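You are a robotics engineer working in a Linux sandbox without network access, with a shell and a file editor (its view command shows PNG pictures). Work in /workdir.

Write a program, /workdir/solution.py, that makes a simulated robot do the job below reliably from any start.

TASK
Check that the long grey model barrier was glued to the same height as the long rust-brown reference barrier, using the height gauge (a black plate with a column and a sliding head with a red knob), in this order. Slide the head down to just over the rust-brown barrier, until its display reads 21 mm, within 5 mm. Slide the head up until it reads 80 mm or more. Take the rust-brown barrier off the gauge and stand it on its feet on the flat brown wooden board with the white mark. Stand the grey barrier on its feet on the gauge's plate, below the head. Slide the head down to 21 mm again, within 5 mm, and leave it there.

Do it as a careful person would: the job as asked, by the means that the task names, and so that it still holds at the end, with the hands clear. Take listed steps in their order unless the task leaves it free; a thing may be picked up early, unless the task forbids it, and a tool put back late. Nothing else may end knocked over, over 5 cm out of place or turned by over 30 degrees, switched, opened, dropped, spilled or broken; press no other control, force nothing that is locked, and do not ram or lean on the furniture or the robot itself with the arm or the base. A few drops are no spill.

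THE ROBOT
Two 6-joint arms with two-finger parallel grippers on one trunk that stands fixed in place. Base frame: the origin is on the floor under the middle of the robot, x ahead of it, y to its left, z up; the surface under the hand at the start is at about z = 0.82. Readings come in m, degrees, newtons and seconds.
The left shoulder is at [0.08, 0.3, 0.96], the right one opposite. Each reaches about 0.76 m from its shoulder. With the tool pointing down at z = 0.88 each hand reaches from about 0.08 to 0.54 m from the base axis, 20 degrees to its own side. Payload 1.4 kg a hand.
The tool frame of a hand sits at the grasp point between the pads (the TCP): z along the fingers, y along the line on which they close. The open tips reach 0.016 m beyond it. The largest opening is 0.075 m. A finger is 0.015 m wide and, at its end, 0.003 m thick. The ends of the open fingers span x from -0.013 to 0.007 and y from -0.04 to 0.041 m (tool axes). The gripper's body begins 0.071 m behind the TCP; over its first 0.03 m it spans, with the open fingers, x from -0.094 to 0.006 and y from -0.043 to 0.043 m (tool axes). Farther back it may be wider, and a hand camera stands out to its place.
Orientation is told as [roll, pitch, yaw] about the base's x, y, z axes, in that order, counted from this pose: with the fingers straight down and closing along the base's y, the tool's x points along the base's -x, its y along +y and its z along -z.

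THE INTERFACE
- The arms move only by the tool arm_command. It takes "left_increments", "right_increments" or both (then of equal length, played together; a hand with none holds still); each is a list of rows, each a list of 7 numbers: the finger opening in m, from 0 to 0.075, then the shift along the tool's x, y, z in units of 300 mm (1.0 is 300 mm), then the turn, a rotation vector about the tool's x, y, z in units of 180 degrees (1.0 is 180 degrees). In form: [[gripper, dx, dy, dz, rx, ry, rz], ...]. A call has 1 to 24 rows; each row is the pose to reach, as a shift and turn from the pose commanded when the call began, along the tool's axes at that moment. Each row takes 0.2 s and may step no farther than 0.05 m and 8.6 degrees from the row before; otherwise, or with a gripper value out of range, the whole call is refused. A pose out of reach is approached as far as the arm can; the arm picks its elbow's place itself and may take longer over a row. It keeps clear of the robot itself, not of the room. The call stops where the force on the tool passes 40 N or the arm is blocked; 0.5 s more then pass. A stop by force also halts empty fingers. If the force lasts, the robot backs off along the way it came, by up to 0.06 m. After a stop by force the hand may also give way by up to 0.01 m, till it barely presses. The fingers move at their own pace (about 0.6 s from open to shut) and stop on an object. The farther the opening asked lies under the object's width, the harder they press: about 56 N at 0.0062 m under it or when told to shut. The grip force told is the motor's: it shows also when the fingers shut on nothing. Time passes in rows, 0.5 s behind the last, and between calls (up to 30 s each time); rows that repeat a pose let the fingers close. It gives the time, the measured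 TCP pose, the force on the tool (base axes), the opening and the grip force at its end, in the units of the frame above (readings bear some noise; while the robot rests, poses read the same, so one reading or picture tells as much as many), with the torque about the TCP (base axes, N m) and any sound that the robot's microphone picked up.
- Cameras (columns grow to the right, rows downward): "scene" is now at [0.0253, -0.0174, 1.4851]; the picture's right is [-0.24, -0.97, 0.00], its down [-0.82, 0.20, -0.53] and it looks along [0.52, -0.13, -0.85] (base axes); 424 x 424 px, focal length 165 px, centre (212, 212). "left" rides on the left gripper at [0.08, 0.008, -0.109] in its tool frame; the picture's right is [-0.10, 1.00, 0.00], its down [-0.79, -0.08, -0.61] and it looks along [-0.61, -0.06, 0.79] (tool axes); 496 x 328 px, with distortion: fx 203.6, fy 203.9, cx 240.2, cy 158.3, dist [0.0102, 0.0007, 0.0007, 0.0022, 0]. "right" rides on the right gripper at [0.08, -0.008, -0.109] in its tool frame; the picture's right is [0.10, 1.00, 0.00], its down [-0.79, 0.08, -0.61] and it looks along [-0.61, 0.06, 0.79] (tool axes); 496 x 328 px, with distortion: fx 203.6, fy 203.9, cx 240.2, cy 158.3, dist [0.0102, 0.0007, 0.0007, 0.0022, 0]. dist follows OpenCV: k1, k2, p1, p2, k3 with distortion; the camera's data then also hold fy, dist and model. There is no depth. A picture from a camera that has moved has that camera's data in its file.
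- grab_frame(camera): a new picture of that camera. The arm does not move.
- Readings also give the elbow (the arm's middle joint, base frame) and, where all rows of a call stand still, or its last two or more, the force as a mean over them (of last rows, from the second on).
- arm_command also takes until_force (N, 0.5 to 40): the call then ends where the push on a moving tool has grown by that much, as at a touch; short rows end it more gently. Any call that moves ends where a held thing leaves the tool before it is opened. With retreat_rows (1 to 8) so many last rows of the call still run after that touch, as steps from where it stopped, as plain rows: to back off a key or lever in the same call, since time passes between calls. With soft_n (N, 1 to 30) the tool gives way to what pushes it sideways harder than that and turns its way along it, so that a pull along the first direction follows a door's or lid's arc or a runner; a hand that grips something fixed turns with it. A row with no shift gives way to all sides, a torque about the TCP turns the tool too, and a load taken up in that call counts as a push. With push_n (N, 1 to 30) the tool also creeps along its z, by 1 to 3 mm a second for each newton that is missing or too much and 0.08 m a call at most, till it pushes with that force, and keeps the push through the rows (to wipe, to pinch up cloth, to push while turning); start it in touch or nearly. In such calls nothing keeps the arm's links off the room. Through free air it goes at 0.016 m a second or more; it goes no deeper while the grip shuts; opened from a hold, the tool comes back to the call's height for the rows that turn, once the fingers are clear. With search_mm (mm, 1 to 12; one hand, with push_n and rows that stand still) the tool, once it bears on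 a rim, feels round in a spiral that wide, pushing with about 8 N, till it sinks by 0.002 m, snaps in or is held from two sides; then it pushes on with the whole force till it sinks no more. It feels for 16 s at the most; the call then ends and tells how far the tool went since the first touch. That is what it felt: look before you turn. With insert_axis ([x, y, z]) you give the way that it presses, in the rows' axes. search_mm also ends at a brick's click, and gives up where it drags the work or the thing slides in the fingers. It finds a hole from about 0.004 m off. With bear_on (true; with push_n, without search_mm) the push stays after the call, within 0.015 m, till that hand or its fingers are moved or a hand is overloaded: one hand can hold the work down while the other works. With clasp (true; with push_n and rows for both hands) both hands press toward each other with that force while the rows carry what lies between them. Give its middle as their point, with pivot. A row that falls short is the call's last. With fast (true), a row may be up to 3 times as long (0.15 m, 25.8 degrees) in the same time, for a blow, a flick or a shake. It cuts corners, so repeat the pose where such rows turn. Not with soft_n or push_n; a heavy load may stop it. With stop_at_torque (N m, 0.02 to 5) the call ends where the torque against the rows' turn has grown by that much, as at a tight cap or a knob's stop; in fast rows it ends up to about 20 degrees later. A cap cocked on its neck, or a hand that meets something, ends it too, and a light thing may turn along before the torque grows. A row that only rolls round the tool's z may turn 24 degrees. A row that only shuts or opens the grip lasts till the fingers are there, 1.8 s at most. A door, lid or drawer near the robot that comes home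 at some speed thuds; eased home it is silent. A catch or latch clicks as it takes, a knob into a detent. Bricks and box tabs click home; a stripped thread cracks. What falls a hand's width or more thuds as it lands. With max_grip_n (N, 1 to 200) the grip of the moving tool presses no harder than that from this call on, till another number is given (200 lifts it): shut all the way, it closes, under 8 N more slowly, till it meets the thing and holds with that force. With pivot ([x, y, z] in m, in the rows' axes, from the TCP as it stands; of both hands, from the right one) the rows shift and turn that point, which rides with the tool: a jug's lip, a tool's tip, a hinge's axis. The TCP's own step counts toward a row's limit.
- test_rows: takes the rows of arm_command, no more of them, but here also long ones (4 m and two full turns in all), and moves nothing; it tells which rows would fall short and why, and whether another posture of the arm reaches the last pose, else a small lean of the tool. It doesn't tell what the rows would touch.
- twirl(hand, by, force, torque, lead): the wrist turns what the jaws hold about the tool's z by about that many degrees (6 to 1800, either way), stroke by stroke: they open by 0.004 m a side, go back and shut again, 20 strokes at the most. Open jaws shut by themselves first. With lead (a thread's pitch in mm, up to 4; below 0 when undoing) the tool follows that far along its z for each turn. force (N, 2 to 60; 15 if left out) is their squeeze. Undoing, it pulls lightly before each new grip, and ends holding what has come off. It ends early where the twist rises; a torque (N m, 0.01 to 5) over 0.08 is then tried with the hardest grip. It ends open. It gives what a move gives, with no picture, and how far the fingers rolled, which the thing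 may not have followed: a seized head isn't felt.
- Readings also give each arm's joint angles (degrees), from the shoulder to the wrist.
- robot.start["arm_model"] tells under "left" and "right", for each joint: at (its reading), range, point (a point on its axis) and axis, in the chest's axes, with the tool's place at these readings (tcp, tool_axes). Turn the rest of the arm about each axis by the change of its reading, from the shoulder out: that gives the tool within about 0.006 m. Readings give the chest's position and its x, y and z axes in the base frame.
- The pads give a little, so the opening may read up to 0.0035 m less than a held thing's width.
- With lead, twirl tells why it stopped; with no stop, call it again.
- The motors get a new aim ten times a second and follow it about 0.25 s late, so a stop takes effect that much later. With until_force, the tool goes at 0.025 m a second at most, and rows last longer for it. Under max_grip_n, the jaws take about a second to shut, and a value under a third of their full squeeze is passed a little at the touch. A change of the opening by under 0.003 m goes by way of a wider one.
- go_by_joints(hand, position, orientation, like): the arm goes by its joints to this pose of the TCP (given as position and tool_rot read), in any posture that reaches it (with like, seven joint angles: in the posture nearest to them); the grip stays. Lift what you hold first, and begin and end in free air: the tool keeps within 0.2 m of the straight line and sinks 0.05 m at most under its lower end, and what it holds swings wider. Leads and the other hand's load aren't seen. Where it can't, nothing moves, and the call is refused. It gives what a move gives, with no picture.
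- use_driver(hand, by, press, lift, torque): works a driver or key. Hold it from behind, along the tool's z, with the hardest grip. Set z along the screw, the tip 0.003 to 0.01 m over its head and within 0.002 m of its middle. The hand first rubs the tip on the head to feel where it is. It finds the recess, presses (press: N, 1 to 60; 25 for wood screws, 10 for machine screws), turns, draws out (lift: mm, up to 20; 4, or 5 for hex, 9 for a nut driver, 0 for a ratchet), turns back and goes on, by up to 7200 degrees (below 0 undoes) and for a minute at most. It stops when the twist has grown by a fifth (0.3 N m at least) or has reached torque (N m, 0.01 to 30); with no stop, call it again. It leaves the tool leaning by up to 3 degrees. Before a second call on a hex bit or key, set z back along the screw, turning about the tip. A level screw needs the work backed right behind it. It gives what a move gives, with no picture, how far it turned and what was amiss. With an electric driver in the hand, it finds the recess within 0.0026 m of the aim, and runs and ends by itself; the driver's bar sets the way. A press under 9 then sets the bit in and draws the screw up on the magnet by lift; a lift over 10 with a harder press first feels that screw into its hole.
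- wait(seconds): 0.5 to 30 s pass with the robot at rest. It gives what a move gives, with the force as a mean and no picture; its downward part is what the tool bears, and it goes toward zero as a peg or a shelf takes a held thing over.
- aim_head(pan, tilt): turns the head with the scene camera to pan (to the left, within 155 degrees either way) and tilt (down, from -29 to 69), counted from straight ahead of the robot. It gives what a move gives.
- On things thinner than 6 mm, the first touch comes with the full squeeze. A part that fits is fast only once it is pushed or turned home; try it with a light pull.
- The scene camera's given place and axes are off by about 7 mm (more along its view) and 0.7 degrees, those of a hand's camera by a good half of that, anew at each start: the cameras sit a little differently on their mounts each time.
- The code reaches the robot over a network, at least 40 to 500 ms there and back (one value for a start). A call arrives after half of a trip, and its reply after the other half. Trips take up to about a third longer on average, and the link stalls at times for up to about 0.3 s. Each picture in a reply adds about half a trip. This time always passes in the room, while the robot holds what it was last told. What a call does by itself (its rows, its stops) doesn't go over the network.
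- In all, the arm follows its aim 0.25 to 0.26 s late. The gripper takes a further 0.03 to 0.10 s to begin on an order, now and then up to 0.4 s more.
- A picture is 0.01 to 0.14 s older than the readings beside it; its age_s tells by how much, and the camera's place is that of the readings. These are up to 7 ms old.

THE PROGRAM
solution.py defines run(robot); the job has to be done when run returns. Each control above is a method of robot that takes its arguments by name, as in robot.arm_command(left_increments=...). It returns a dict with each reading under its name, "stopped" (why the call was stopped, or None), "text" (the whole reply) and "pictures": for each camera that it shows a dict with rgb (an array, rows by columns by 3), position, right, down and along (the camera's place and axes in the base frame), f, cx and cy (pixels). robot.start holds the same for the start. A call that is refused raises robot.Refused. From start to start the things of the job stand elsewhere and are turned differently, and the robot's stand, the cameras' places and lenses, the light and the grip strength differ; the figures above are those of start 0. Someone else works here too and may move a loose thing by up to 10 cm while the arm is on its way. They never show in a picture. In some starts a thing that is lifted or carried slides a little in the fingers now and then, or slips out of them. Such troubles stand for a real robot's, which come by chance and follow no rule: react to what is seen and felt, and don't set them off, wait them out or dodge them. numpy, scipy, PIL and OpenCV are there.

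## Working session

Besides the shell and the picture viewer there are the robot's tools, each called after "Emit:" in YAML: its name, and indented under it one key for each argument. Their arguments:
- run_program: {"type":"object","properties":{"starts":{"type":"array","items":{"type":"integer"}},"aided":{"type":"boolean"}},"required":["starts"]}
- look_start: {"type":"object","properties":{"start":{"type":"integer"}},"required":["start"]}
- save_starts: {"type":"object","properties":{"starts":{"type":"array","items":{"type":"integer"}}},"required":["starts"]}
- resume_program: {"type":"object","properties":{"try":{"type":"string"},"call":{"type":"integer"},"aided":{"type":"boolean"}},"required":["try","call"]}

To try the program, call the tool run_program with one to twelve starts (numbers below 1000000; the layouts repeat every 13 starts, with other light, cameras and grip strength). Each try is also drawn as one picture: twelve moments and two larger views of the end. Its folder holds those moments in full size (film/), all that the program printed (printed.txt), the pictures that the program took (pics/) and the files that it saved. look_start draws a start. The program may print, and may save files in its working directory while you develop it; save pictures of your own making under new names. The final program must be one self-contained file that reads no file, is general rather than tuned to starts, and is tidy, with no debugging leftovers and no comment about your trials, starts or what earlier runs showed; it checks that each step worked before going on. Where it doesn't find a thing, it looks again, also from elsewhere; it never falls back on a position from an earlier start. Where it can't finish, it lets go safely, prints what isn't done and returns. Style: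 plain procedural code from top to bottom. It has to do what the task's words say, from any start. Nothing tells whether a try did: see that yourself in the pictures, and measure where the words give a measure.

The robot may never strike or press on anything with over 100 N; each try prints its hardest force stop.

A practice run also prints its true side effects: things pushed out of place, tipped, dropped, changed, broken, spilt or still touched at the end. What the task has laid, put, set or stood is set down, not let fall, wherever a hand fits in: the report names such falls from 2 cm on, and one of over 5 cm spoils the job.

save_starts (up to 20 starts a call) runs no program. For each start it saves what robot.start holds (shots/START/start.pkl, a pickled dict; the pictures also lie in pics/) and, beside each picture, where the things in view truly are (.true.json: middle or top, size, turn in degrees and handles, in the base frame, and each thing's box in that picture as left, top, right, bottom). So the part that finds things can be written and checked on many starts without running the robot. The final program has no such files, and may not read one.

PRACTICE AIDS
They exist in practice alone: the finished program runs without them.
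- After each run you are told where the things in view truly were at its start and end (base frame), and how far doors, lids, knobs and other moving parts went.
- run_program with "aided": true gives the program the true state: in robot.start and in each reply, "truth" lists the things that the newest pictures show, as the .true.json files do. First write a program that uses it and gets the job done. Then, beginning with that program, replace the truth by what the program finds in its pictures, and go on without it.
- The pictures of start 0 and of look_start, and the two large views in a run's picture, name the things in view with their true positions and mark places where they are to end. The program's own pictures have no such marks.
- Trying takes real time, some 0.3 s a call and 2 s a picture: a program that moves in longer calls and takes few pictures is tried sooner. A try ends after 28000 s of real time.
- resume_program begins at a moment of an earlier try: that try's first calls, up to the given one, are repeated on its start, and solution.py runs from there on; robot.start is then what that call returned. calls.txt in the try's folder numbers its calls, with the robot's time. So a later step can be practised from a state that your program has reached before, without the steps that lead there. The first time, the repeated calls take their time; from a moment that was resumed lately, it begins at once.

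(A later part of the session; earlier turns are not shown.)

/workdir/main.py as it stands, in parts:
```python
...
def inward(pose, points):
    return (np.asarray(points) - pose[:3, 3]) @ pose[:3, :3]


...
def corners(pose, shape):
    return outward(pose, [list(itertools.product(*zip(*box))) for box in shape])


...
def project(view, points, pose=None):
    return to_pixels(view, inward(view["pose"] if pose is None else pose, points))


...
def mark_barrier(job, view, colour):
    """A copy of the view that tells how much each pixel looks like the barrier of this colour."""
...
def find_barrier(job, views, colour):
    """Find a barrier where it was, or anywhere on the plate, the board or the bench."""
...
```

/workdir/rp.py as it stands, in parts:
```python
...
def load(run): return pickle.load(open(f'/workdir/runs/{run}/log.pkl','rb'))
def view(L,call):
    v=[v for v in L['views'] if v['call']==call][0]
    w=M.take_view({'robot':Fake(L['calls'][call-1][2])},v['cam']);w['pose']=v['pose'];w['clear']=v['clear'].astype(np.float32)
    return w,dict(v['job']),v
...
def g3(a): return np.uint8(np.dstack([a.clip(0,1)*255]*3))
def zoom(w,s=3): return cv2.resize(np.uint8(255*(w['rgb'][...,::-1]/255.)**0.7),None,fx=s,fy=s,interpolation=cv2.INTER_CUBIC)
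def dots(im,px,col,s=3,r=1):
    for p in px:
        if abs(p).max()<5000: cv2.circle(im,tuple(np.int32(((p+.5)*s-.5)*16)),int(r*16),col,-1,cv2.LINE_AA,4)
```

```bash
cd /workdir && cat src/c_pic.py src/d_find.py
```

```text
# ---------------------------------------------------------------- pictures

def camera_pose(picture):
    pose = shift(*picture["position"])
    axes = np.transpose([picture["right"], picture["down"], picture["along"]])
    pose[:3, :3] = Rotation.from_matrix(axes).as_matrix()
    return pose


def to_pixels(view, local):
    """Where points given in the camera's axes lie in its picture."""
    depth = np.maximum(local[..., 2], 0.004)
    x, y = local[..., 0] / depth, local[..., 1] / depth
    k1, k2, p1, p2, k3 = view.get("dist", [0] * 5)
    a, b = x.clip(-1.5, 1.5), y.clip(-1.5, 1.5)
    r2 = a * a + b * b
    bulge = 1 + r2 * (k1 + r2 * (k2 + r2 * k3))
    x = x * bulge + 2 * p1 * a * b + p2 * (r2 + 2 * a * a)
    y = y * bulge + 2 * p2 * a * b + p1 * (r2 + 2 * b * b)
    return np.stack([view["cx"] + view["f"] * x, view["cy"] + view.get("fy", view["f"]) * y], -1) - 0.5


def project(view, points, pose=None):
    return to_pixels(view, inward(view["pose"] if pose is None else pose, points))


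def sample(image, pixels):
    """The image's values at these pixels; zero outside it."""
    grid = pixels.reshape(-1, pixels.shape[-2], 2).astype(np.float32)
    return cv2.remap(image, grid, None, cv2.INTER_LINEAR).reshape(pixels.shape[:-1] + image.shape[2:])


def blur(image, sigma):
    return cv2.GaussianBlur(image, (0, 0), sigma)


def paint(size, solids, grow=0):
    """A mask of convex solids, each given by its corners' pixels."""
    mask = np.zeros(size, np.uint8)
    for pixels in solids:
        cv2.fillConvexPoly(mask, cv2.convexHull(np.int32(pixels * 16)), 1, shift=4)
    return cv2.dilate(mask, np.ones((2 * grow + 1,) * 2)).astype(np.float32)


def covered(view, solids, grow=0):
    """The part of a picture that these convex solids cover."""
    solids = [inward(view["pose"], solid) for solid in solids]
    return paint(view["light"].shape, [to_pixels(view, solid) for solid in solids if solid[:, 2].max() > 0], grow)


def take_view(job, camera):
    """A picture, with its colours told relative to the bench's wood so that the light drops out."""
    view = dict(job["robot"].grab_frame(camera=camera)["pictures"][camera], camera=camera)
    view["pose"] = camera_pose(view)
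    red, green, blue = cv2.split(np.log(blur(view["rgb"].astype(np.float32), 0.6) + 6))
    warm = (red - green > 0.08) & (red - green < 0.45) & (green - blue > 0.17) & (green > np.median(green))
    if warm.mean() < 0.01:
        raise Trouble(f"the {camera} camera does not see the bench")
    bench = warm & (green >= np.median(green[warm]))
    hue = red - green - 0.3 * (green - blue)
    for key, value in ("light", green), ("red", red - green), ("warmth", red - blue), ("hue", hue):
        view[key] = value - np.median(value[bench])
    view["bright"] = np.exp(view["light"] + view["red"])
    view["cool"] = view["bright"] * (np.exp(-view["warmth"]) - 1)
    view["wood"] = ramp(view["warmth"], -0.33, -0.2) * ramp(view["light"], -1.1, -0.8) * ramp(view["red"], 0.4, 0.25)
    view["stone"] = ramp(view["cool"], 0.07, 0.17) * ramp(view["hue"], -0.35, -0.25) * ramp(view["light"], -0.1, -0.3)
    view["clear"] = np.ones_like(green)
    return view


def hands_mask(job, view):
    """The part of a picture that the hands hide."""
    solids = []
    for arm in job["arms"]:
        tool, half = true_chain(arm, arm["angles"])[0], arm["width"] / 2
        solids += list(corners(tool, PALM if view["camera"] == arm["name"] else PALM + WRIST))
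        solids += [outward(tool, [(x, side * (half + out), z) for x, z, thick in FINGER for out in (0, thick)])
                   for side in (1, -1)]
    return covered(view, solids, 4 if all(arm["calibrated"] for arm in job["arms"]) else 8)


def gauge_mask(job, view):
    """The part of a picture that the gauge's column and head hide."""
    column = covered(view, corners(job["gauge"], COLUMN), 3)
    return np.maximum(column, covered(view, corners(head_pose(job), CASE + PROBE + KNOB), 4))


# ---------------------------------------------------------------- where the hands truly are

def hand_camera(arm):
    """The hand camera's true pose, and the step that each of the arm's errors gives it."""
    tool, steps = true_chain(arm, arm["angles"])
    pose = tool @ nudge(arm["mount"], arm["error"][MOUNT])
    steps[:3] += np.cross(steps[3:].T, pose[:3, 3] - tool[:3, 3]).T
    return pose, np.hstack([steps, steps, np.eye(6, 3), np.kron(np.eye(2), tool[:3, :3]), np.eye(6, 3)])


def pixel_slopes(view, points, pose):
    """How the points' pixels move with a step of the camera."""
    here = project(view, points, pose)
    return np.stack([project(view, points, nudge(pose, step)) - here for step in np.eye(6) * 1e-5], -1) / 1e-5


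def plate_edges(job, view):
    """Points around the plate's top, with their pixels, outward normals, sides and whether that side is hidden."""
    eye, half = inward(job["gauge"], view["pose"][:3, 3]), np.array(PLATE[0][1])
    edges = []
    for side, out in enumerate(np.array([(1, 0, 0), (0, 1, 0), (-1, 0, 0), (0, -1, 0)])):
        along, hidden = abs(out[[1, 0, 2]]), eye @ out < half @ abs(out) + 0.002
        middle = (half - BEVEL / 3 if hidden else half - (0, 0, BEVEL)) * (out + (0, 0, 1))
        edges += [(middle + along * t, along, out, side, hidden)
                  for t in np.arange(0.004 - half @ along, half @ along - 0.003, 0.003)]
    points, along, out, sides, hidden = map(np.array, zip(*edges))
    pixels, ahead, outside = project(view, outward(job["gauge"], [points, points + along / 1000, points + out / 1000]))
    normals = (ahead - pixels)[:, ::-1] * [1, -1]
    normals *= np.sign(((outside - pixels) * normals).sum(1, keepdims=True))
    normals /= np.linalg.norm(normals, axis=1, keepdims=True) + 1e-9
    return outward(job["gauge"], points), pixels, normals, sides, hidden


def rough_step(job, view, spread):
    """The step of the camera, out of many with this spread, that best lays the plate's edges on the picture's."""
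    points, _, normals, _, _ = (part[::3] for part in plate_edges(job, view))
    local, axes, best = inward(view["pose"], points), view["pose"][:3, :3], np.zeros((1, 6))
    draws = np.random.default_rng(0).multivariate_normal(np.zeros(6), spread, 8000)
    for scale, sigma in (1.3, 6), (0.5, 3.5), (0.2, 2):
        steps = best[np.arange(len(draws)) % len(best)] + scale * draws
        moved = (local - (steps[:, :3] @ axes)[:, None]) @ Rotation.from_rotvec(steps[:, 3:] @ axes).as_matrix()
        stone = blur(view["stone"], sigma)
        slope = -np.dstack([cv2.Sobel(stone, -1, 1, 0), cv2.Sobel(stone, -1, 0, 1)]) * view["clear"][..., None]
        scores = (sample(slope, to_pixels(view, moved)) * normals).sum(-1).clip(0).sum(1)
        best = steps[np.argsort(-scores)[:40]]
    return best[0]


def find_edges(view, pixels, normals, hidden, reach):
    """Where the plate's cool grey top ends near each pixel, and whether it does."""
    offsets = np.arange(-reach - 1, reach + 1.01, 0.25)
    across = pixels[:, None] + normals[:, None] * offsets[:, None]
    strip = np.array([across + t * normals[:, None, ::-1] * [1, -1] for t in (-1.5, 0, 1.5)])
    sharp = hidden[:, None] & (reach <= 3)  # brightness is the sharper cue, but farther out shadows mislead it
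    profile = np.where(sharp, sample(view["rgb"][..., 0] ** np.float32(2.2), strip), -sample(view["cool"], strip)).mean(0)
    rise = profile[:, 8:] - profile[:, :-8]
    near_peak = abs(np.arange(rise.shape[1]) - rise.argmax(1)[:, None]) <= 4
    weight = (rise - 0.75 * rise.max(1, keepdims=True)).clip(1e-6) * near_peak
    edges = pixels + normals * (weight @ offsets[4:-4] / weight.sum(1))[:, None]
    return edges, sample(view["cool"], edges - 3 * normals) - sample(view["cool"], edges + 3 * normals) > 0.07


def learn(arm, slopes, misses):
    """Update the arm's errors from misses of unit spread, given how each error changes them."""
    arm["doubt"] = np.linalg.inv(slopes.T @ slopes + np.linalg.inv(arm["doubt"]))
    arm["error"] = arm["error"] + arm["doubt"] @ slopes.T @ misses


def locate_hand(job, arm, view, search):
    """Update the arm's errors so that the plate's edges fit the picture. Tells whether they do."""
    view["pose"], steps = hand_camera(arm)
    trial, view = dict(arm), dict(view)
    if search:
        step = rough_step(job, view, search * steps @ arm["doubt"] @ steps.T)
        learn(trial, steps / 1e-4, step / 1e-4)
        view["pose"], steps = hand_camera(trial)
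    clear = view["clear"] * (1 - gauge_mask(job, view)) * (abs(view["hue"] + 0.05) < 0.25)
    for holder in job["arms"]:
        if holder["load"] is not None:
            clear = clear * (1 - covered(view, corners(pinch_pose(holder) @ holder["load"], BARRIER), 3))
    for reach in 9, 6, 4, 3, 3:
        points, pixels, normals, sides, hidden = plate_edges(job, view)
        edges, found = find_edges(view, pixels, normals, hidden, reach)
        in_sight = sample(clear, edges + 3 * normals) * sample(clear, edges - 3 * normals) > 0.99
        miss = ((edges - pixels) * normals).sum(1)
        trust = (found & in_sight) / (1 + (2 * miss / reach) ** 2)
        slopes = trust[:, None] * np.einsum("ni,nij->nj", normals, pixel_slopes(view, points, view["pose"])) @ steps
        misses = trust * miss + slopes @ (trial["error"] - arm["error"])
        trial = dict(arm)
        learn(trial, slopes / 0.4, misses / 0.4)
        view["pose"], steps = hand_camera(trial)
    miss = ((edges - project(view, points)) * normals).sum(1)
    shown, fitting = np.bincount(sides, in_sight), np.bincount(sides, found & in_sight & (abs(miss) < 1.2))
    DBG.update(fit=(fitting.sum(), shown.sum()), edges=np.int32([fitting, shown]), dbg=(points, miss, found & in_sight, hidden, normals, edges))
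    change = trial["error"] - arm["error"]
    DBG["chi"] = change @ np.linalg.solve(arm["doubt"], change)
    if fitting.sum() < 0.6 * shown.sum() or np.sum(fitting > 3) < 2 or np.any(fitting < 0.3 * shown - 4):
        return False
    learn(arm, slopes / EDGE_SPREAD, misses / EDGE_SPREAD)
    return True


def look(job, arm, must_locate=True):
    """A picture from a hand, which also corrects where that hand is thought to be."""
    view = take_view(job, arm["name"])
    tool, steps = chain(arm, arm["angles"])
    arm["angles"] = arm["angles"] + np.linalg.lstsq(steps, between(tool, view["pose"] @ np.linalg.inv(arm["mount"])), rcond=0.02)[0]
    kept = np.ones(len(ERROR_SPREAD))
    kept[PLAY] = kept[FLEX] = 0.97 * np.exp(-abs(arm["angles"] - arm["seen_at"]).max() / (10 * DEG))
    arm["doubt"] = arm["doubt"] * np.outer(kept, kept) + np.diag((1 - kept ** 2) * ERROR_SPREAD ** 2)
    arm["error"], arm["seen_at"] = arm["error"] * kept, arm["angles"]
    view["pose"] = hand_camera(arm)[0]
    view["clear"] = 1 - hands_mask(job, view)
    view["located"] = any(locate_hand(job, arm, view, search) for search in ((0, 4) if arm["calibrated"] else (1, 3)))
    view["pose"] = hand_camera(arm)[0]
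    view.update(DBG)
    if must_locate and not view["located"]:
        raise Trouble(f"the {arm['name']} hand's camera does not see the gauge where it was")
    return view


def find_fingertips(arm, views):
    """Update the camera's mount from where the open fingertips show against bright backgrounds."""
    bright = np.max([view["bright"] for view in views], axis=0)
    half = arm["width"] / 2
    tips = np.array([(0.006, side * (half + 0.0012), 0.016) for side in (1, -1)])
    mount = nudge(arm["mount"], arm["error"][MOUNT])
    expected, seen = project(views[0], tips, mount), []
    for left, top in np.int32(project(views[0], tips, arm["mount"])) - 22:
        patch = bright[top:top + 45, left:left + 45]
        patch = ramp(patch / np.median(patch), 0.75, 0.4)
        labels = cv2.connectedComponents(np.uint8(patch > 0.5))[1]
        rows, columns = np.nonzero(labels == 1 + np.bincount(labels[-1], minlength=2)[1:].argmax())
        if len(rows) < 30 or rows.min() < 3 or np.ptp(columns[rows < rows.min() + 3]) > 10:
            return False
        end, column = rows.min(), columns[rows < rows.min() + 3].mean()
        row = end + 1.5 - patch[end - 2:end + 2, round(column) - 1:round(column) + 2].max(1).sum()
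        seen.append((left + column, top + row))
    slopes = np.zeros((4, len(ERROR_SPREAD)))
    slopes[:, MOUNT] = pixel_slopes(views[0], tips, mount).reshape(4, 6)
    learn(arm, slopes / 0.3, (seen - expected).ravel() / 0.3)
    arm["tipmiss"] = (seen - expected).ravel()
    return True


# ---------------------------------------------------------------- finding things

def plan_grid(middle, reach, cell):
    """Points of a level, square map."""
    x, y = np.mgrid[-reach:reach:cell, -reach:reach:cell]
    return np.stack([x, y, np.zeros_like(x)], -1) + middle


def plan_map(views, key, grid):
    """What the views show under this key on a level map, and where any of them sees the map."""
    total, weight = 0, 0
    for view in views:
        local = inward(view["pose"], grid)
        pixels = to_pixels(view, local)
        share = sample(view["clear"], pixels) * (local[..., 2] > 0) / (local ** 2).sum(-1)
        total, weight = total + share * sample(view[key], pixels), weight + share
    return np.float32(total / (weight + 1e-6)), np.float32(weight > 0.1)


def find_rectangle(views, key, grid, size, rim, headings, allowed=True):
    """The rectangle on a map that stands out most from its rim: its contrast and its pose."""
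    values, seen = plan_map(views, key, grid)
    cell = grid[1, 0, 0] - grid[0, 0, 0]
    reach = int((np.hypot(*size) / 2 + 1.5 * rim) / cell) + 1
    x, y = np.mgrid[-reach:reach + 1, -reach:reach + 1] * cell
    best = -np.inf, None
    for angle in headings * DEG:
        across, along = x * np.cos(angle) + y * np.sin(angle), y * np.cos(angle) - x * np.sin(angle)
        beyond = np.maximum(abs(across) - size[0] / 2, abs(along) - size[1] / 2)
        inner = ramp(beyond, cell / 2, -cell / 2)
        outer = ramp(beyond - rim, cell / 2, -cell / 2) - inner
        inner, outer = inner / inner.sum(), outer / outer.sum()
        inside = cv2.filter2D(values, -1, inner) / (0.7 * cv2.filter2D(seen, -1, inner) + 0.3)
        around = cv2.filter2D(values, -1, outer) / (0.9 * cv2.filter2D(seen, -1, outer) + 0.1)
        contrast = (inside - around) * allowed
        at = np.unravel_index(contrast.argmax(), contrast.shape)
        if contrast[at] > best[0]:
            best = contrast[at], shift(*grid[at]) @ turn(0, 0, angle)
    return best


def crop_views(views, key, region):
    """What each view shows under this key of a region, given by a box's corners."""
    crops = []
    for view in views:
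        mask = paint(view["light"].shape, [project(view, region)]) * view["clear"]
        if mask.sum() > 150:
            left, top, width, height = cv2.boundingRect(np.uint8(mask))
            window = np.s_[top:top + height, left:left + width]
            values = view[key][window][mask[window] > 0]
            crops.append((view, (left, top), mask[window] > 0, values - values.mean()))
    return crops


def match_shape(crops, shape, pose):
    """How well a shape's silhouette correlates with the crops, and how much of them it explains."""
    solids, sums = corners(pose, shape), np.array([0, 1e-6, 1e-6])
    for view, origin, mask, values in crops:
        fine = paint(np.multiply(mask.shape, 3), (project(view, solids) - origin) * 3 + 1)
        drawn = blur(cv2.resize(fine, mask.shape[::-1], interpolation=cv2.INTER_AREA), 0.9)[mask]
        drawn -= drawn.mean()
        span = np.linalg.norm(view["pose"][:3, 3] - pose[:3, 3])
        sums += span * np.array([drawn @ values, drawn @ drawn, values @ values])
    return {"pose": pose, "match": sums[0] / np.sqrt(sums[1] * sums[2]), "strength": sums[0] / np.sqrt(sums[1]),
            "amp": sums[0] / sums[1]}


def strongest(fits):
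    return max(fits, key=lambda fit: fit["strength"])


def fit_shape(crops, shape, pose, sizes=(0.004, 0.002, 0.001, 0.0005)):
    """Slide and turn a shape on its support, in steps of these sizes, until it best matches the crops."""
    along = pose[:3, 1]
    moves = np.array([np.r_[along[1], -along[0], 0, 0, 0, 0], np.r_[3 * along, 0, 0, 0], [0, 0, 0, 0, 0, 12]])
    moves = np.vstack([moves, moves[0] + moves[2], moves[0] - moves[2]])
    fit = match_shape(crops, shape, pose)
    for size in sizes:
        for _ in range(12):
            last = fit
            for step in np.vstack([moves, -moves]) * size:
                fit = strongest([fit, match_shape(crops, shape, nudge(fit["pose"], step))])
            if fit is last:
                break
    return fit


def find_gauge(job):
    """Find the dark plate and its red knob with the head camera, turning the head if need be."""
    for pan, tilt in (0, 50), (-20, 55), (20, 55), (0, 35):
        job["robot"].aim_head(pan=pan, tilt=tilt)
        view = take_view(job, "scene")
        view["plate"] = (1 - view["wood"]) * ramp(view["light"], -0.3, -0.55) * ramp(view["red"], -0.55, -0.4)
        grid = plan_grid((0.55, 0, BENCH_Z + 0.015), 0.4, 0.005)
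        contrast, top = find_rectangle([view], "plate", grid, (0.135, 0.25), 0.02, np.arange(-60, 61, 4))
        pose = top @ shift(0, 0, -0.015)
        crops = crop_views([view], "plate", corners(pose, [((-0.07, -0.15, 0), (0.085, 0.15, PLATE_TOP))])[0])
        job["gauge"] = fit_shape(crops, PLATE + COLUMN, pose)["pose"]
        job["reading"] = knob_height(job, view, 2.5)
        if contrast > 0.5 and job["reading"] is not None:
            return
    raise Trouble("the height gauge was not found")


def knob_height(job, view, spread=1.0):
    """The head's reading as told by the height of its red knob; None if the knob does not show."""
    red = blur(ramp(view["red"], 0.25, 0.5) * ramp(view["bright"], 0.15, 0.25), spread)
    readings = np.arange(0, 0.1, 0.0005)
    ring = [(0.03 + 0.008 * np.cos(a), y, 0.045 + 0.008 * np.sin(a))
            for a in np.arange(8) * np.pi / 4 for y in (-0.052, -0.045, -0.038)]
    points = np.array([outward(head_pose(job, reading), ring) for reading in readings])
    scores = sample(red, project(view, points)).mean(1)
    if scores.max() < 0.35 / spread ** 2:
        return None
    return np.average(readings, weights=(scores - 0.7 * scores.max()).clip(0))


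def find_board(job, views):
    """The board is a redder and darker wood than the bench, with a white mark in its middle."""
    for view in views:
        brown = ramp(blur(view["hue"], 1), 0.005, 0.03) * ramp(view["light"], -0.06, -0.18) * view["wood"]
        white = ramp(view["warmth"], -0.25, -0.4) * ramp(view["light"], -0.15, 0.05)
        view["board"] = np.maximum(brown, white)
    grid = plan_grid(outward(job["gauge"], (-0.1, 0, BOARD_TOP)), 0.4, 0.004)
    contrast, top = find_rectangle(views, "board", grid, (0.1, 0.25), 0.015, np.arange(-90, 90, 4))
    pose = top @ shift(0, 0, -BOARD_TOP)
    crops = crop_views(views, "board", corners(pose, [((-0.07, -0.15, 0), (0.07, 0.15, BOARD_TOP))])[0])
    fit = fit_shape(crops, BOARD, pose)
    DBG["found"] = f"c{contrast:.2f} m{fit['match']:.2f}"
    if contrast < 0.3:
        raise Trouble("the board was not found")
    job["board"] = facing_robot(fit["pose"])


def mark_barrier(job, view, colour):
    """A copy of the view that tells how much each pixel looks like the barrier of this colour."""
    view = dict(view, clear=view["clear"] * (1 - gauge_mask(job, view)))
    if colour == "rust":
        view["barrier"] = ramp(view["hue"], 0.08, 0.25) * ramp(view["red"], 0.12, 0.35) * ramp(view["bright"], 0.13, 0.2)
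        return view
    span = np.linalg.norm(view["pose"][:3, 3] - outward(job["gauge"], (-0.06, 0, 0)))
    kernel = np.ones((int(0.018 * view["f"] / span) * 2 + 1,) * 2)
    plate = covered(view, corners(job["gauge"], [((-0.06, -0.125, PLATE_TOP), (0.06, 0.125, PLATE_TOP))]), 3)
    cool = -view["warmth"].clip(-0.6, 0.05) * (1 - plate) * view["clear"]
    on_wood = ramp(cv2.morphologyEx(cool, cv2.MORPH_TOPHAT, kernel), 0.08, 0.35) * ramp(view["light"], 0.3, 0.15)
    middle = covered(view, corners(job["gauge"], [((-0.055, -0.12, PLATE_TOP), (0.055, 0.12, PLATE_TOP))])) * view["clear"]
    level = blur(view["light"] * middle, len(kernel) / 3) / (blur(middle, len(kernel) / 3) + 1e-6)
    on_plate = ramp(view["light"] - level, 0.08, 0.4) * ramp(view["warmth"], -0.1, -0.25)
    view["barrier"] = np.where(plate > 0, on_plate, on_wood)
    view["clear"] = view["clear"] * np.maximum(1 - plate, middle) * (1 - covered(view, corners(job["board"], MARK)))
    return view


def support_height(job, points):
    """The height of what lies under each point."""
    low = np.asarray(points) * [1, 1, 0] + [0, 0, BENCH_Z + 0.001]
    on_plate, on_board = distance(job["gauge"], PLATE, low) < 0, distance(job["board"], BOARD, low) < 0
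    return BENCH_Z + np.maximum(PLATE_TOP * on_plate, BOARD_TOP * on_board)


def barrier_crops(views, pose):
    return crop_views(views, "barrier", corners(pose, [((-0.03, -0.17, 0), (0.025, 0.17, 0.022))])[0])


def fit_barrier(crops, shape, pose):
    """Fit a barrier to the crops, anywhere along the line of this pose."""
    pose = fit_shape(crops, shape, pose, [0.003])["pose"]
    fit = strongest(match_shape(crops, shape, pose @ shift(0, y, 0)) for y in np.arange(-0.08, 0.081, 0.008))
    return fit_shape(crops, shape, fit["pose"], [0.0015, 0.0005])


def fallen_poses(pose):
    """The ways in which a barrier can lie on its face or its back with its rail where this one has it."""
    for flip, roll in itertools.product((0, np.pi), (-93 * DEG, 103 * DEG)):
        fallen = pose @ shift(RAIL_X, 0, 0) @ turn(0, 0, flip) @ turn(0, roll, 0) @ shift(-RAIL_X, 0, -RAIL_Z)
        yield shift(0, 0, pose[2, 3] - corners(fallen, BARRIER)[..., 2].min()) @ fallen


def find_barrier(job, views, colour):
    """Find a barrier where it was, or anywhere on the plate, the board or the bench."""
    views, shape = [mark_barrier(job, view, colour) for view in views], PAINTED[colour]
    guesses = [job[colour]] if colour in job and upright(job[colour]) else []
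    for height in 0, BOARD_TOP, PLATE_TOP:
        grid = plan_grid(outward(job["gauge"], (-0.1, 0, height + RAIL_Z)), 0.34, 0.003)
        allowed = np.isclose(support_height(job, grid), BENCH_Z + height)
        allowed &= np.linalg.norm(grid - grid.mean((0, 1)), axis=-1) < 0.25
        contrast, rail = find_rectangle(views, "barrier", grid, (0.008, 0.21), 0.008, np.arange(-90, 90, 3), allowed)
        if contrast > 0.12:
            guesses += [rail @ turn(0, 0, flip) @ shift(-RAIL_X, 0, -RAIL_Z) for flip in (0, np.pi)]
    fits = [fit_barrier(barrier_crops(views, guess), shape, guess) for guess in guesses]
    fits = [fit for fit in fits if abs(support_height(job, fit["pose"][:3, 3]) - fit["pose"][2, 3]) < 0.002]
    DBG["found"] = " ".join(f"s{f['strength']:.1f}m{f['match']:.2f}a{f['amp']:.2f}" for f in sorted(fits, key=lambda f: -f["strength"])[:3])
    fits = [fit for fit in fits if fit["match"] > 0.4]
    if not fits:
        raise Trouble(f"the {colour} barrier was not found")
    standing = strongest(fits)["pose"]
    crops = barrier_crops(views, standing)
    fallen = strongest(fit_barrier(crops, shape, pose) for pose in fallen_poses(standing))
    DBG["ratio"], DBG["fallen"] = fallen["match"] / match_shape(crops, shape, standing)["match"], fallen
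    DBG["found"] = f"r{DBG['ratio']:.2f} " + DBG["found"]
    job[colour] = fallen["pose"] if fallen["match"] > 1.05 * match_shape(crops, shape, standing)["match"] else standing


def find_head(job, views):
    """Take the gauge's reading from the height of its head over the plate."""
    readings = [reading for reading in (knob_height(job, view) for view in views) if reading is not None]
    if not readings or np.ptp(readings) > 0.008:
        raise Trouble("the gauge's knob was not found")
    job["reading"] = np.median(readings)
```

```bash
cd /workdir && cat harness.py && cat ed.py && cat sh.sh && cat rp.py && cat t_bar.py && cat reach.py | head -60; ls runs | tail -30
```

```text
import sys,pickle,time,traceback;sys.path.insert(0,'/workdir')
import numpy as np, main as M
np.set_printoptions(precision=1,suppress=True,linewidth=200)
NAMES={'rust':'rusty model barrier','grey':'grey model barrier','board':'diorama base board','gauge':'height gauge','head':'height gauge head'}
S={'T':{},'calls':[],'views':[],'job':None,'t':0}
def tpose(t): return M.shift(t['centre'][0],t['centre'][1],t['foot_top_z'][0])@M.turn(0,0,np.radians(t['yaw']+90))
def terr(job,k):
    T=S['T']
    if NAMES[k] not in T or k not in job or job[k] is None: return 'no truth'
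    a=M.facing_robot(np.linalg.inv(job['gauge'])@job[k]);b=M.facing_robot(np.linalg.inv(tpose(T[NAMES['gauge']]))@tpose(T[NAMES[k]]))
    d=M.between(b,a);return f"err {d[:3]*1000} {np.degrees(d[5]):.1f} x{job[k][0,0]:.0f} tilt{T[NAMES[k]]['tilt']}"
def log(*a): print(f"[{len(S['calls'])} {S['t']:.0f}s]",*a,file=S['f'],flush=True)
class Rob:
    def __init__(s,r): s.r=r;s.start=r.start;s.Refused=r.Refused;s.tr(r.start)
    def tr(s,o):
        for t in o.get('truth') or []:
            old=S['T'].get(t['name'])
            if old and t['name'] in NAMES.values() and 'yaw' in t and (old['centre'],old['yaw'],old['tilt'])!=(t['centre'],t['yaw'],t['tilt']): log('   TRUE',t['name'],t['centre'],t['yaw'],'tilt',t['tilt'],t['foot_top_z'])
            S['T'][t['name']]=t
    def __getattr__(s,n):
        def f(**k):
            o=getattr(s.r,n)(**k);S['calls'].append((n,k,o));S['t']=o.get('t',S['t']);s.tr(o)
            if o['stopped']: log('STOPPED',o['stopped'])
            for l in o['text'].split('\n'):
                if not l.startswith(('t:','left_','right_','chest','head pan','taken','left joints allow','right joints allow')): log('TEXT',l[:300])
            return o
        return f
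def wrap(name,after):
    if not hasattr(M,name): return
    fn=getattr(M,name)
    def g(*a,**k):
        t=time.process_time()
        if isinstance(a[0],dict) and 'robot' in a[0]: S['job']=a[0]
        try: r=fn(*a,**k)
        except M.Trouble as e:
            log(name,'TROUBLE',e,M.DBG.get('found'));raise
        m=after(r,*a,**k)
        if m: log(name,m,'cpu%.1f'%(time.process_time()-t) if time.process_time()-t>.5 else '')
        return r
    setattr(M,name,g)
_look=M.look
def look(job,arm,must_locate=True):
    b=M.pinch_pose(arm);v=_look(job,arm,False);p=M.pinch_pose(arm)
    v['call']=len(S['calls']);S['views'].append(dict(call=len(S['calls']),cam=arm['name'],pose=v['pose'],clear=v['clear']>.5,T=dict(S['T']),job={k:x for k,x in job.items() if k in('gauge','reading','board','rust','grey')},arm=dict(arm)))
    log('look',arm['name'][0],v.get('located'),[int(x) for x in v.get('fit',())],'at',M.inward(job['gauge'],p[:3,3])*1000,'d',(p-b)[:3,3]*1000,'chi',int(v['chi']))
    if must_locate and not v['located']: raise M.Trouble('gauge lost')
    return v
M.look=look
def mv(r,job,arm,aim,*a,**k):
    d=M.between(aim,M.pinch_pose(arm));return f"{arm['name'][0]} err {d[:3]*1000} rot {np.degrees(d[3:])} F {S['calls'][-1][2][arm['name']+'_ft_force']} dq {np.degrees(arm['angles']-arm['aim'])}"
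wrap('move',mv)
wrap('set_gap',lambda r,job,arm,g,*a,**k:f"{g} -> {arm['width']} {S['calls'][-1][2][arm['name']+'_grip_force']}N")
wrap('find_gauge',lambda r,job:f"{job['gauge'][:3,3]*1000} {np.degrees(M.heading(job['gauge'])):.1f} {job['reading']:.4f} true {S['T'].get('height gauge',{}).get('centre')}")
wrap('calibrate',lambda r,job,arm:f"off {np.degrees(arm['error'][:6])} stand {arm['error'][12:15]*1000} mount {arm['error'][15:18]*1000} {np.degrees(arm['error'][18:21])}")
wrap('find_board',lambda r,job,*a,**k:f"{M.DBG['found']} {terr(job,'board')}")
wrap('find_barrier',lambda r,job,v,c,*a,**k:f"{c} {M.DBG['found']} {terr(job,c)}")
wrap('find_head',lambda r,job,*a,**k:f"{job['reading']*1000:.1f} true {S['T'].get(NAMES['head'],{}).get('now')}")
wrap('choose_rail_grip',lambda r,*a,**k:f"{r[0]['name']} { {k:round(float(v),3) for k,v in r[1].items() if np.isscalar(v)} }")
wrap('choose_knob_grip',lambda r,*a,**k:f"z {r[:3,2]*10}")
def run(robot,fn=None):
    S['f']=open('dev.txt','w');t=time.process_time()
    try: (fn or M.run)(Rob(robot))
    except Exception: log(traceback.format_exc());print(traceback.format_exc()[-400:])
    print('END',[(k,S['T'].get(NAMES[k],{}).get('tilt')) for k in ('rust','grey')])
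    log('cpu',time.process_time()-t)
    pickle.dump(dict(start=robot.start,calls=S['calls'],views=S['views']),open('log.pkl','wb'))
def sub(f,a,b):
    f='/workdir/'+f;s=open(f).read();assert s.count(a)==1,(f,a,s.count(a));open(f,'w').write(s.replace(a,b))
def cut(f,a,b,new):
    f='/workdir/'+f;s=open(f).read();i=s.index(a);j=s.index(b,i) if b else len(s);open(f,'w').write(s[:i]+new+s[j:])
A,B,C,D,E='src/a_head.py','src/b_arm.py','src/c_pic.py','src/d_find.py','src/e_job.py'
#!/bin/sh
# sh.sh run from to : compact log between calls
awk -v a=$2 -v b=$3 '{n=substr($1,2)+0; if(n>=a&&n<=b)print}' runs/$1/dev.txt | sed 's/ dq .*//; s/ model barrier//; s/  */ /g; s/\[ /[/g; s/ \]/]/g; s/ s[0-9.]*m[0-9.]*a[0-9.]* s[0-9.]*m[0-9.]*a[0-9.]* err/ err/; s/cpu[0-9.]*//' | cut -c1-${4:-130}
import pickle,sys,numpy as np,cv2,main as M,harness as H
from mont import mont
np.set_printoptions(precision=1,suppress=True,linewidth=200)
class Fake:
    def __init__(s,r): s.r=r
    def grab_frame(s,camera): return s.r
def load(run): return pickle.load(open(f'/workdir/runs/{run}/log.pkl','rb'))
def view(L,call):
    v=[v for v in L['views'] if v['call']==call][0]
    w=M.take_view({'robot':Fake(L['calls'][call-1][2])},v['cam']);w['pose']=v['pose'];w['clear']=v['clear'].astype(np.float32)
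    return w,dict(v['job']),v
def true(v,job,k):
    T=v['T'];return job['gauge']@np.linalg.inv(H.tpose(T[H.NAMES['gauge']]))@H.tpose(T[H.NAMES[k]])
def g3(a): return np.uint8(np.dstack([a.clip(0,1)*255]*3))
def zoom(w,s=3): return cv2.resize(np.uint8(255*(w['rgb'][...,::-1]/255.)**0.7),None,fx=s,fy=s,interpolation=cv2.INTER_CUBIC)
def dots(im,px,col,s=3,r=1):
    for p in px:
        if abs(p).max()<5000: cv2.circle(im,tuple(np.int32(((p+.5)*s-.5)*16)),int(r*16),col,-1,cv2.LINE_AA,4)
from rp import *
import time,glob,os,re
H.S['f']=open('/dev/null','w')
for p in sys.argv[1:]:
  for run in sorted(glob.glob('runs/'+p)):
    L=load(os.path.basename(run));calls=[v['call'] for v in L['views']];out=[];seen=set()
    for c,col in re.findall(r'\[(\d+) \d+s\] find_barrier (?:TROUBLE the )?(rust|grey)',open(run+'/dev.txt').read()):
        cs=[k for k in calls if k<=int(c)][-2:];V=[view(L,k) for k in cs];job,v=V[-1][1:];H.S['T']=v['T'];T=v['T'][H.NAMES[col]]
        near=M.pinch_pose(v['arm'])[2,3]<.95
        key=(col,tuple(T['centre']),near and c,job['reading']>.04)
        if key in seen: continue
        seen.add(key);job.setdefault('board',true(v,job,'board'))
        try: M.find_barrier(job,[x[0] for x in V],col)
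        except M.Trouble: out.append(f'{c}{col[0]}:NONE');continue
        e=np.linalg.norm(M.outward(job[col],(0,0,.0093))-M.outward(job['gauge']@np.linalg.inv(H.tpose(v['T']['height gauge'])),T['centre']))*1000
        out.append(f"{c}{col[0].upper() if near else col[0]}{'!'*(T['tilt']>20)}:{M.DBG['ratio']:.2f}"+(f'(e{e:.0f})' if e>4 else ''))
    print(run[5:],*out,flush=True)
from kin import *
np.set_printoptions(precision=0,suppress=True,linewidth=150)
def Rg(hand,camtop,lean,tilt,yaw=0):
    s=1 if hand=='left' else -1
    base=rpy2R((0,0,90*s if camtop else -90*s))
    return Ro.from_euler('z',yaw,degrees=True).as_matrix()@Ro.from_euler('y',-tilt,degrees=True).as_matrix()@Ro.from_euler('x',-s*lean,degrees=True).as_matrix()@base
if __name__=='__main__':
  for gx,gy in [(.63,-.07),(.58,-.07),(.58,.03)]:
    for hand,dy in (('left',.03),('right',-.02)):
        for camtop in (1,0):
            out=[]
            for lean in (10,20,30):
                for tilt in range(0,50,2):
                    q,e=ik(hand,np.array([gx-.025,gy+dy,.875]),Rg(hand,camtop,lean,tilt))
                    if e<.1 and q[3]>28: break
                out.append((lean,tilt,q[[0,3,4,5,6]]))
            print(gx,gy,hand,camtop,out)
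009_start13
009_start14
009_start15
009_start17
009_start18
009_start19
009_start20
009_start24
010_start16
010_start21
010_start22
010_start23
010_start25
010_start26
010_start27
010_start28
010_start29
010_start30
010_start31
010_start32
011_start16
011_start21
011_start26
011_start33
011_start34
011_start35
011_start36
011_start37
011_start38
011_start39
```

```bash
cd /workdir && grep -h "find_barrier" runs/01[01]_*/dev.txt | python -c "
import sys,re,numpy as np
rows=[]
for l in sys.stdin:
    m=re.search(r'find_barrier (rust|grey) (?:r[\d.]+ )?s([\d.]+)m([\d.]+)a[\d.-]+.* err \[(.*?)\] (\S+) x\S+ tilt(\S+)',l)
    if m:
        e=np.array(m[4].split(),float);rows.append((m[1],float(m[2]),float(m[3]),np.linalg.norm(e),float(m[6])))
for c in 'rust','grey':
    r=np.array([x[1:] for x in rows if x[0]==c]);g=r[(r[:,2]<6)&(r[:,3]<10)]
    print(c,len(r),len(g),np.percentile(g[:,1],[0,1,5,25,50,90]),np.percentile(g[:,0],[0,5,50,95]));print(r[(r[:,2]>=6)&(r[:,3]<10)])
"; grep -h "choose_rail" runs/011_*/dev.txt | cut -c1-140
```

```text
rust 209 204 [0.57   0.6021 0.7    0.75   0.8    0.9   ] [ 4.7    7.3    9.4   14.185]
[[ 8.8         0.79        6.02079729  0.        ]
 [ 7.1         0.77        6.02079729  0.        ]
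 [ 6.9         0.79       10.26498904  0.        ]
 [ 9.9         0.83        6.02079729  0.        ]
 [ 7.          0.74        6.01664358  0.        ]]
grey 242 209 [0.41 0.48 0.52 0.81 0.84 0.87] [ 3.2   4.3   9.9  14.56]
[[ 17.9          0.64       228.19741453   0.        ]
 [ 17.7          0.63       228.04249604   0.        ]
 [ 18.3          0.63       227.7550219    0.        ]
 [ 16.5          0.67       173.69873344   0.        ]
 [ 17.8          0.66       227.69554234   0.        ]
 [ 18.2          0.65       229.09775206   0.        ]
 [ 19.9          0.68       213.70021058   0.        ]
 [ 18.3          0.66       227.87246433   0.        ]
 [ 18.3          0.67       213.17232466   0.        ]
 [ 13.1          0.81       361.96769193   0.        ]
 [ 16.           0.66       173.58997667   0.        ]]
[76 143s] choose_rail_grip left {'lean': 0.419, 'along': 0.0, 'height': 0.005, 'cost': 2.7} cpu0.6
[112 221s] choose_rail_grip left {'lean': 0.314, 'along': 0.024, 'height': 0.005, 'cost': 3.84} cpu0.6
[78 122s] choose_rail_grip left {'lean': 0.524, 'along': 0.0, 'height': 0.005, 'cost': 3.78} cpu0.6
[116 192s] choose_rail_grip right {'lean': 0.524, 'along': -0.016, 'height': 0.005, 'cost': 3.96} cpu0.6
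[135 236s] choose_rail_grip right {'lean': 0.524, 'along': -0.016, 'height': 0.005, 'cost': 3.96} cpu0.6
[154 280s] choose_rail_grip right {'lean': 0.524, 'along': -0.016, 'height': 0.005, 'cost': 3.96} cpu0.6
[173 325s] choose_rail_grip right {'lean': 0.524, 'along': -0.016, 'height': 0.005, 'cost': 3.96} cpu0.5
[193 370s] choose_rail_grip right {'lean': 0.524, 'along': -0.016, 'height': 0.005, 'cost': 3.96} cpu0.6
[212 413s] choose_rail_grip right {'lean': 0.524, 'along': -0.016, 'height': 0.005, 'cost': 3.96} cpu0.5
[231 456s] choose_rail_grip right {'lean': 0.524, 'along': -0.016, 'height': 0.005, 'cost': 3.96} 
[250 497s] choose_rail_grip right {'lean': 0.524, 'along': -0.016, 'height': 0.005, 'cost': 3.96} 
[269 537s] choose_rail_grip right {'lean': 0.524, 'along': -0.016, 'height': 0.005, 'cost': 3.96} 
[289 580s] choose_rail_grip right {'lean': 0.524, 'along': -0.016, 'height': 0.005, 'cost': 3.96} cpu0.6
[305 618s] choose_rail_grip right {'lean': 0.524, 'along': -0.016, 'height': 0.005, 'cost': 3.96} cpu0.5
[76 135s] choose_rail_grip left {'lean': 0.524, 'along': 0.016, 'height': 0.005, 'cost': 7.57} cpu0.7
[110 207s] choose_rail_grip right {'lean': 0.524, 'along': -0.016, 'height': 0.005, 'cost': 6.512} cpu0.6
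[77 126s] choose_rail_grip right {'lean': 0.419, 'along': -0.032, 'height': 0.005, 'cost': 7.947} cpu0.5
[111 192s] choose_rail_grip left {'lean': 0.314, 'along': 0.024, 'height': 0.005, 'cost': 3.873} cpu0.6
[77 140s] choose_rail_grip left {'lean': 0.524, 'along': 0.0, 'height': 0.005, 'cost': 3.726} cpu0.6
[118 226s] choose_rail_grip right {'lean': 0.524, 'along': -0.016, 'height': 0.005, 'cost': 3.96} cpu0.5
[80 154s] choose_rail_grip left {'lean': 0.419, 'along': 0.0, 'height': 0.005, 'cost': 3.078} cpu0.6
[125 251s] choose_rail_grip left {'lean': 0.419, 'along': 0.016, 'height': 0.005, 'cost': 3.759} cpu0.6
[77 127s] choose_rail_grip left {'lean': 0.419, 'along': 0.0, 'height': 0.005, 'cost': 3.574} cpu0.6
[113 198s] choose_rail_grip left {'lean': 0.419, 'along': 0.016, 'height': 0.005, 'cost': 3.83} cpu0.6
[78 125s] choose_rail_grip left {'lean': 0.524, 'along': 0.0, 'height': 0.005, 'cost': 3.044} cpu0.8
[118 199s] choose_rail_grip left {'lean': 0.524, 'along': 0.016, 'height': 0.005, 'cost': 4.189} cpu0.6
[81 134s] choose_rail_grip left {'lean': 0.419, 'along': 0.0, 'height': 0.005, 'cost': 2.903} cpu0.7
[115 203s] choose_rail_grip left {'lean': 0.209, 'along': 0.032, 'height': 0.005, 'cost': 4.02} cpu0.6
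[75 117s] choose_rail_grip left {'lean': 0.524, 'along': 0.016, 'height': 0.005, 'cost': 7.894} cpu0.7
[114 188s] choose_rail_grip right {'lean': 0.524, 'along': -0.016, 'height': 0.005, 'cost': 8.39} cpu0.6
```

```bash
cd /workdir && ./sh.sh 011_start21 112 136 200; grep -n "s13.1m0.81" runs/01[01]*/dev.txt | cut -c1-200; grep -n "s16.0m0.66" runs/01[01]*/dev.txt | cut -c1-200; grep "find_barrier grey" runs/011_start21/dev.txt | sed -n 4,9p | cut -c1-200
```

```text
[113 192s] move l err [0.2 -1.1 1.3] rot [-0.2 -0.2 0.3] F [2.9, -0.5, -0.2]
[114 192s] look l True [166, 171] at [-170.1 220.8 170.7] d [-0.2 1.9 -0.6] chi 1
[115 192s] look r True [197, 206] at [-170.3 -220.7 170.8] d [-0.2 0.1 0.1] chi 1
[115 192s] find_head 86.7 true 0.0861 
[116 192s] find_board c0.75 m0.82 err [-1. -5.6 0.] 0.0 x1 tilt0 
[116 192s] find_barrier rust r0.86 s7.2m0.73a0.46 err [-0.2 1. 0.] 0.7 x1 tilt0 
[116 192s] find_barrier grey r0.94 s9.0m0.84a0.54 err [1. 0.7 0.] 0.3 x1 tilt0 
[116 192s] choose_rail_grip right {'lean': 0.524, 'along': -0.016, 'height': 0.005, 'cost': 3.96} 
[118 207s] move r err [-1.6 -1.4 -4.3] rot [-0.3 0.5 0.1] F [-2.6, -1.3, 0.6]
[119 210s] move r err [1.1 0.6 1.2] rot [0.1 -0.3 -0.3] F [-5.3, -1.3, 0.5]
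[120 210s] look l True [117, 120] at [-170.1 221.6 171.1] d [-0.1 0.8 0.4] chi 3
[121 210s] look r True [99, 99] at [-88.7 27.7 72.6] d [1.9 -2.7 1.5] chi 5
[121 210s] find_barrier grey r0.83 s12.7m0.83a0.63 err [-1.1 -0.8 0.] -0.4 x1 tilt0 
[122 215s] move r err [-0.4 0.8 1.7] rot [0.2 -0.1 0.2] F [0.0, -1.2, 1.3]
[123 215s] look l True [102, 105] at [-170. 221.8 171.4] d [0.1 0.1 0.3] chi 1
[124 215s] look r True [108, 109] at [-93.2 28.3 41.3] d [1.2 -0.9 0.2] chi 2
[124 215s] find_barrier grey r0.83 s12.3m0.81a0.62 err [-0.5 0.6 0.] -0.0 x1 tilt0 
[125 219s] move r err [-1.6 -0.2 -0.6] rot [-0.2 0.3 0.1] F [-0.8, -0.4, 1.5]
[126 219s] look l True [102, 105] at [-170. 221.8 171.6] d [0. 0.1 0.2] chi 0
[127 219s] look r True [129, 131] at [-93.8 29.3 18.8] d [1.1 -0.3 -0.1] chi 1
[127 219s] find_barrier grey r1.05 s17.9m0.64a0.66 err [-193.4 -120.7 10.1] 122.5 x0 tilt0 
[128 224s] move r err [0.3 -0.5 -1.1] rot [-0.3 0.2 -0.3] F [0.3, -0.3, -2.6]
[129 226s] move r err [0.5 -0.8 -0.5] rot [0.1 0.2 0.1] F [-0.6, 0.2, -2.8]
[130 228s] move r err [0.3 -0.2 -0.4] rot [-0.1 0.2 -0.1] F [4.0, 1.0, -1.3]
[132 236s] move r err [-0.4 1. 1.9] rot [-0.4 -0.4 0.2] F [2.5, -1.4, 0.6]
[133 236s] look l True [167, 170] at [-169.8 222. 172.1] d [0.2 0.2 0.5] chi 1
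[134 236s] look r True [200, 207] at [-171.9 -216.4 171.] d [-1.5 2.6 -1.] chi 1
[134 236s] find_head 85.7 true 0.0861 
[135 236s] find_board c0.74 m0.82 err [-1.4 -4. 0.] 0.0 x1 tilt0 
[135 236s] find_barrier rust r0.86 s7.5m0.70a0.48 err [-1. -0.4 0.] 0.3 x1 tilt0 
[135 236s] find_barrier grey r0.94 s8.6m0.82a0.51 err [1. -0.8 0.] 0.3 x1 tilt0 
[135 236s] choose_rail_grip right {'lean': 0.524, 'along': -0.016, 'height': 0.005, 'cost': 3.96} 
runs/011_start21/dev.txt:282:[223 439s] find_barrier grey r1.05 s18.2m0.65a0.66 s17.8m0.64a0.66 s13.1m0.81a0.66 err [-193.9 -121.6   10.1] 122.3 x0 tilt0 cpu2.4
runs/011_start21/dev.txt:375:[297 602s] find_barrier grey r1.14 s13.1m0.81a0.85 s12.5m0.82a0.64 s11.7m0.76a0.78 err [ 286.8 -220.6   10.1] 68.8 x0 tilt0 cpu2.1
runs/011_start21/dev.txt:399:[316 645s] find_barrier grey r1.00 s16.0m0.66a0.62 s15.4m0.61a0.62 s12.8m0.80a0.64 err [-151.2  -84.8    9. ] -3.6 x1 tilt0 cpu2.6
[116 192s] find_barrier grey r0.94 s9.0m0.84a0.54 s9.0m0.84a0.54 s7.6m0.71a0.42 err [1.  0.7 0. ] 0.3 x1 tilt0 cpu2.6
[121 210s] find_barrier grey r0.83 s12.7m0.83a0.63 s12.7m0.83a0.63 s9.0m0.59a0.45 err [-1.1 -0.8  0. ] -0.4 x1 tilt0 cpu2.3
[124 215s] find_barrier grey r0.83 s12.3m0.81a0.62 s12.0m0.78a0.82 s10.8m0.74a0.76 err [-0.5  0.6  0. ] -0.0 x1 tilt0 cpu2.4
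[127 219s] find_barrier grey r1.05 s17.9m0.64a0.66 s17.8m0.64a0.67 s13.3m0.82a0.67 err [-193.4 -120.7   10.1] 122.5 x0 tilt0 cpu2.6
[135 236s] find_barrier grey r0.94 s8.6m0.82a0.51 s7.4m0.70a0.41 s2.7m0.22a0.17 err [ 1.  -0.8  0. ] 0.3 x1 tilt0 cpu2.4
[140 253s] find_barrier grey r0.82 s12.8m0.83a0.63 s12.8m0.83a0.63 s9.2m0.59a0.45 err [-1.   0.6  0. ] -0.4 x1 tilt0 cpu2.6
```

```bash
cd /workdir && cat mont.py && python - <<'E'
from rp import *
H.S['f']=open('/dev/null','w')
L=load('011_start21');ims=[]
for cs in (126,127),(296,297):
    V=[view(L,k) for k in cs];job=V[-1][1]
    M.find_barrier(job,[v[0] for v in V],'grey')
    print(M.inward(job['gauge'],job['grey'][:3,3])*1000,job['grey'][:3,3]*1000)
    for w,_,_ in V:
        im=zoom(w,1);dots(im,M.project(w,M.corners(job['grey'],M.BARRIER).reshape(-1,3)),(0,0,255),1,1.5)
        m=M.mark_barrier(job,w,'grey');ims+=[im,g3(m['barrier']*m['clear'])]
cv2.imwrite('v/false1.png',np.vstack([np.hstack(ims[:4]),np.hstack(ims[4:])]))
E
```

```text
import sys,cv2,numpy as np
def mont(ims,out,cols=2,s=1):
    ims=[cv2.resize(i,None,fx=s,fy=s,interpolation=cv2.INTER_CUBIC if s>1 else cv2.INTER_AREA) for i in ims]
    h=max(i.shape[0] for i in ims);w=max(i.shape[1] for i in ims)
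    ims=[cv2.copyMakeBorder(i,0,h-i.shape[0],0,w-i.shape[1],0) for i in ims]
    while len(ims)%cols: ims.append(np.zeros_like(ims[0]))
    cv2.imwrite(out,np.vstack([np.hstack(ims[i:i+cols]) for i in range(0,len(ims),cols)]))
if __name__=='__main__':
    mont([cv2.imread(f) for f in sys.argv[4:]],sys.argv[1],int(sys.argv[2]),float(sys.argv[3]))
[-278.4  -75.7   10.1] [ 298.2 -150.9  830.1]
[ 201.8 -175.6   10.1] [ 777.2 -256.5  830.1]
```

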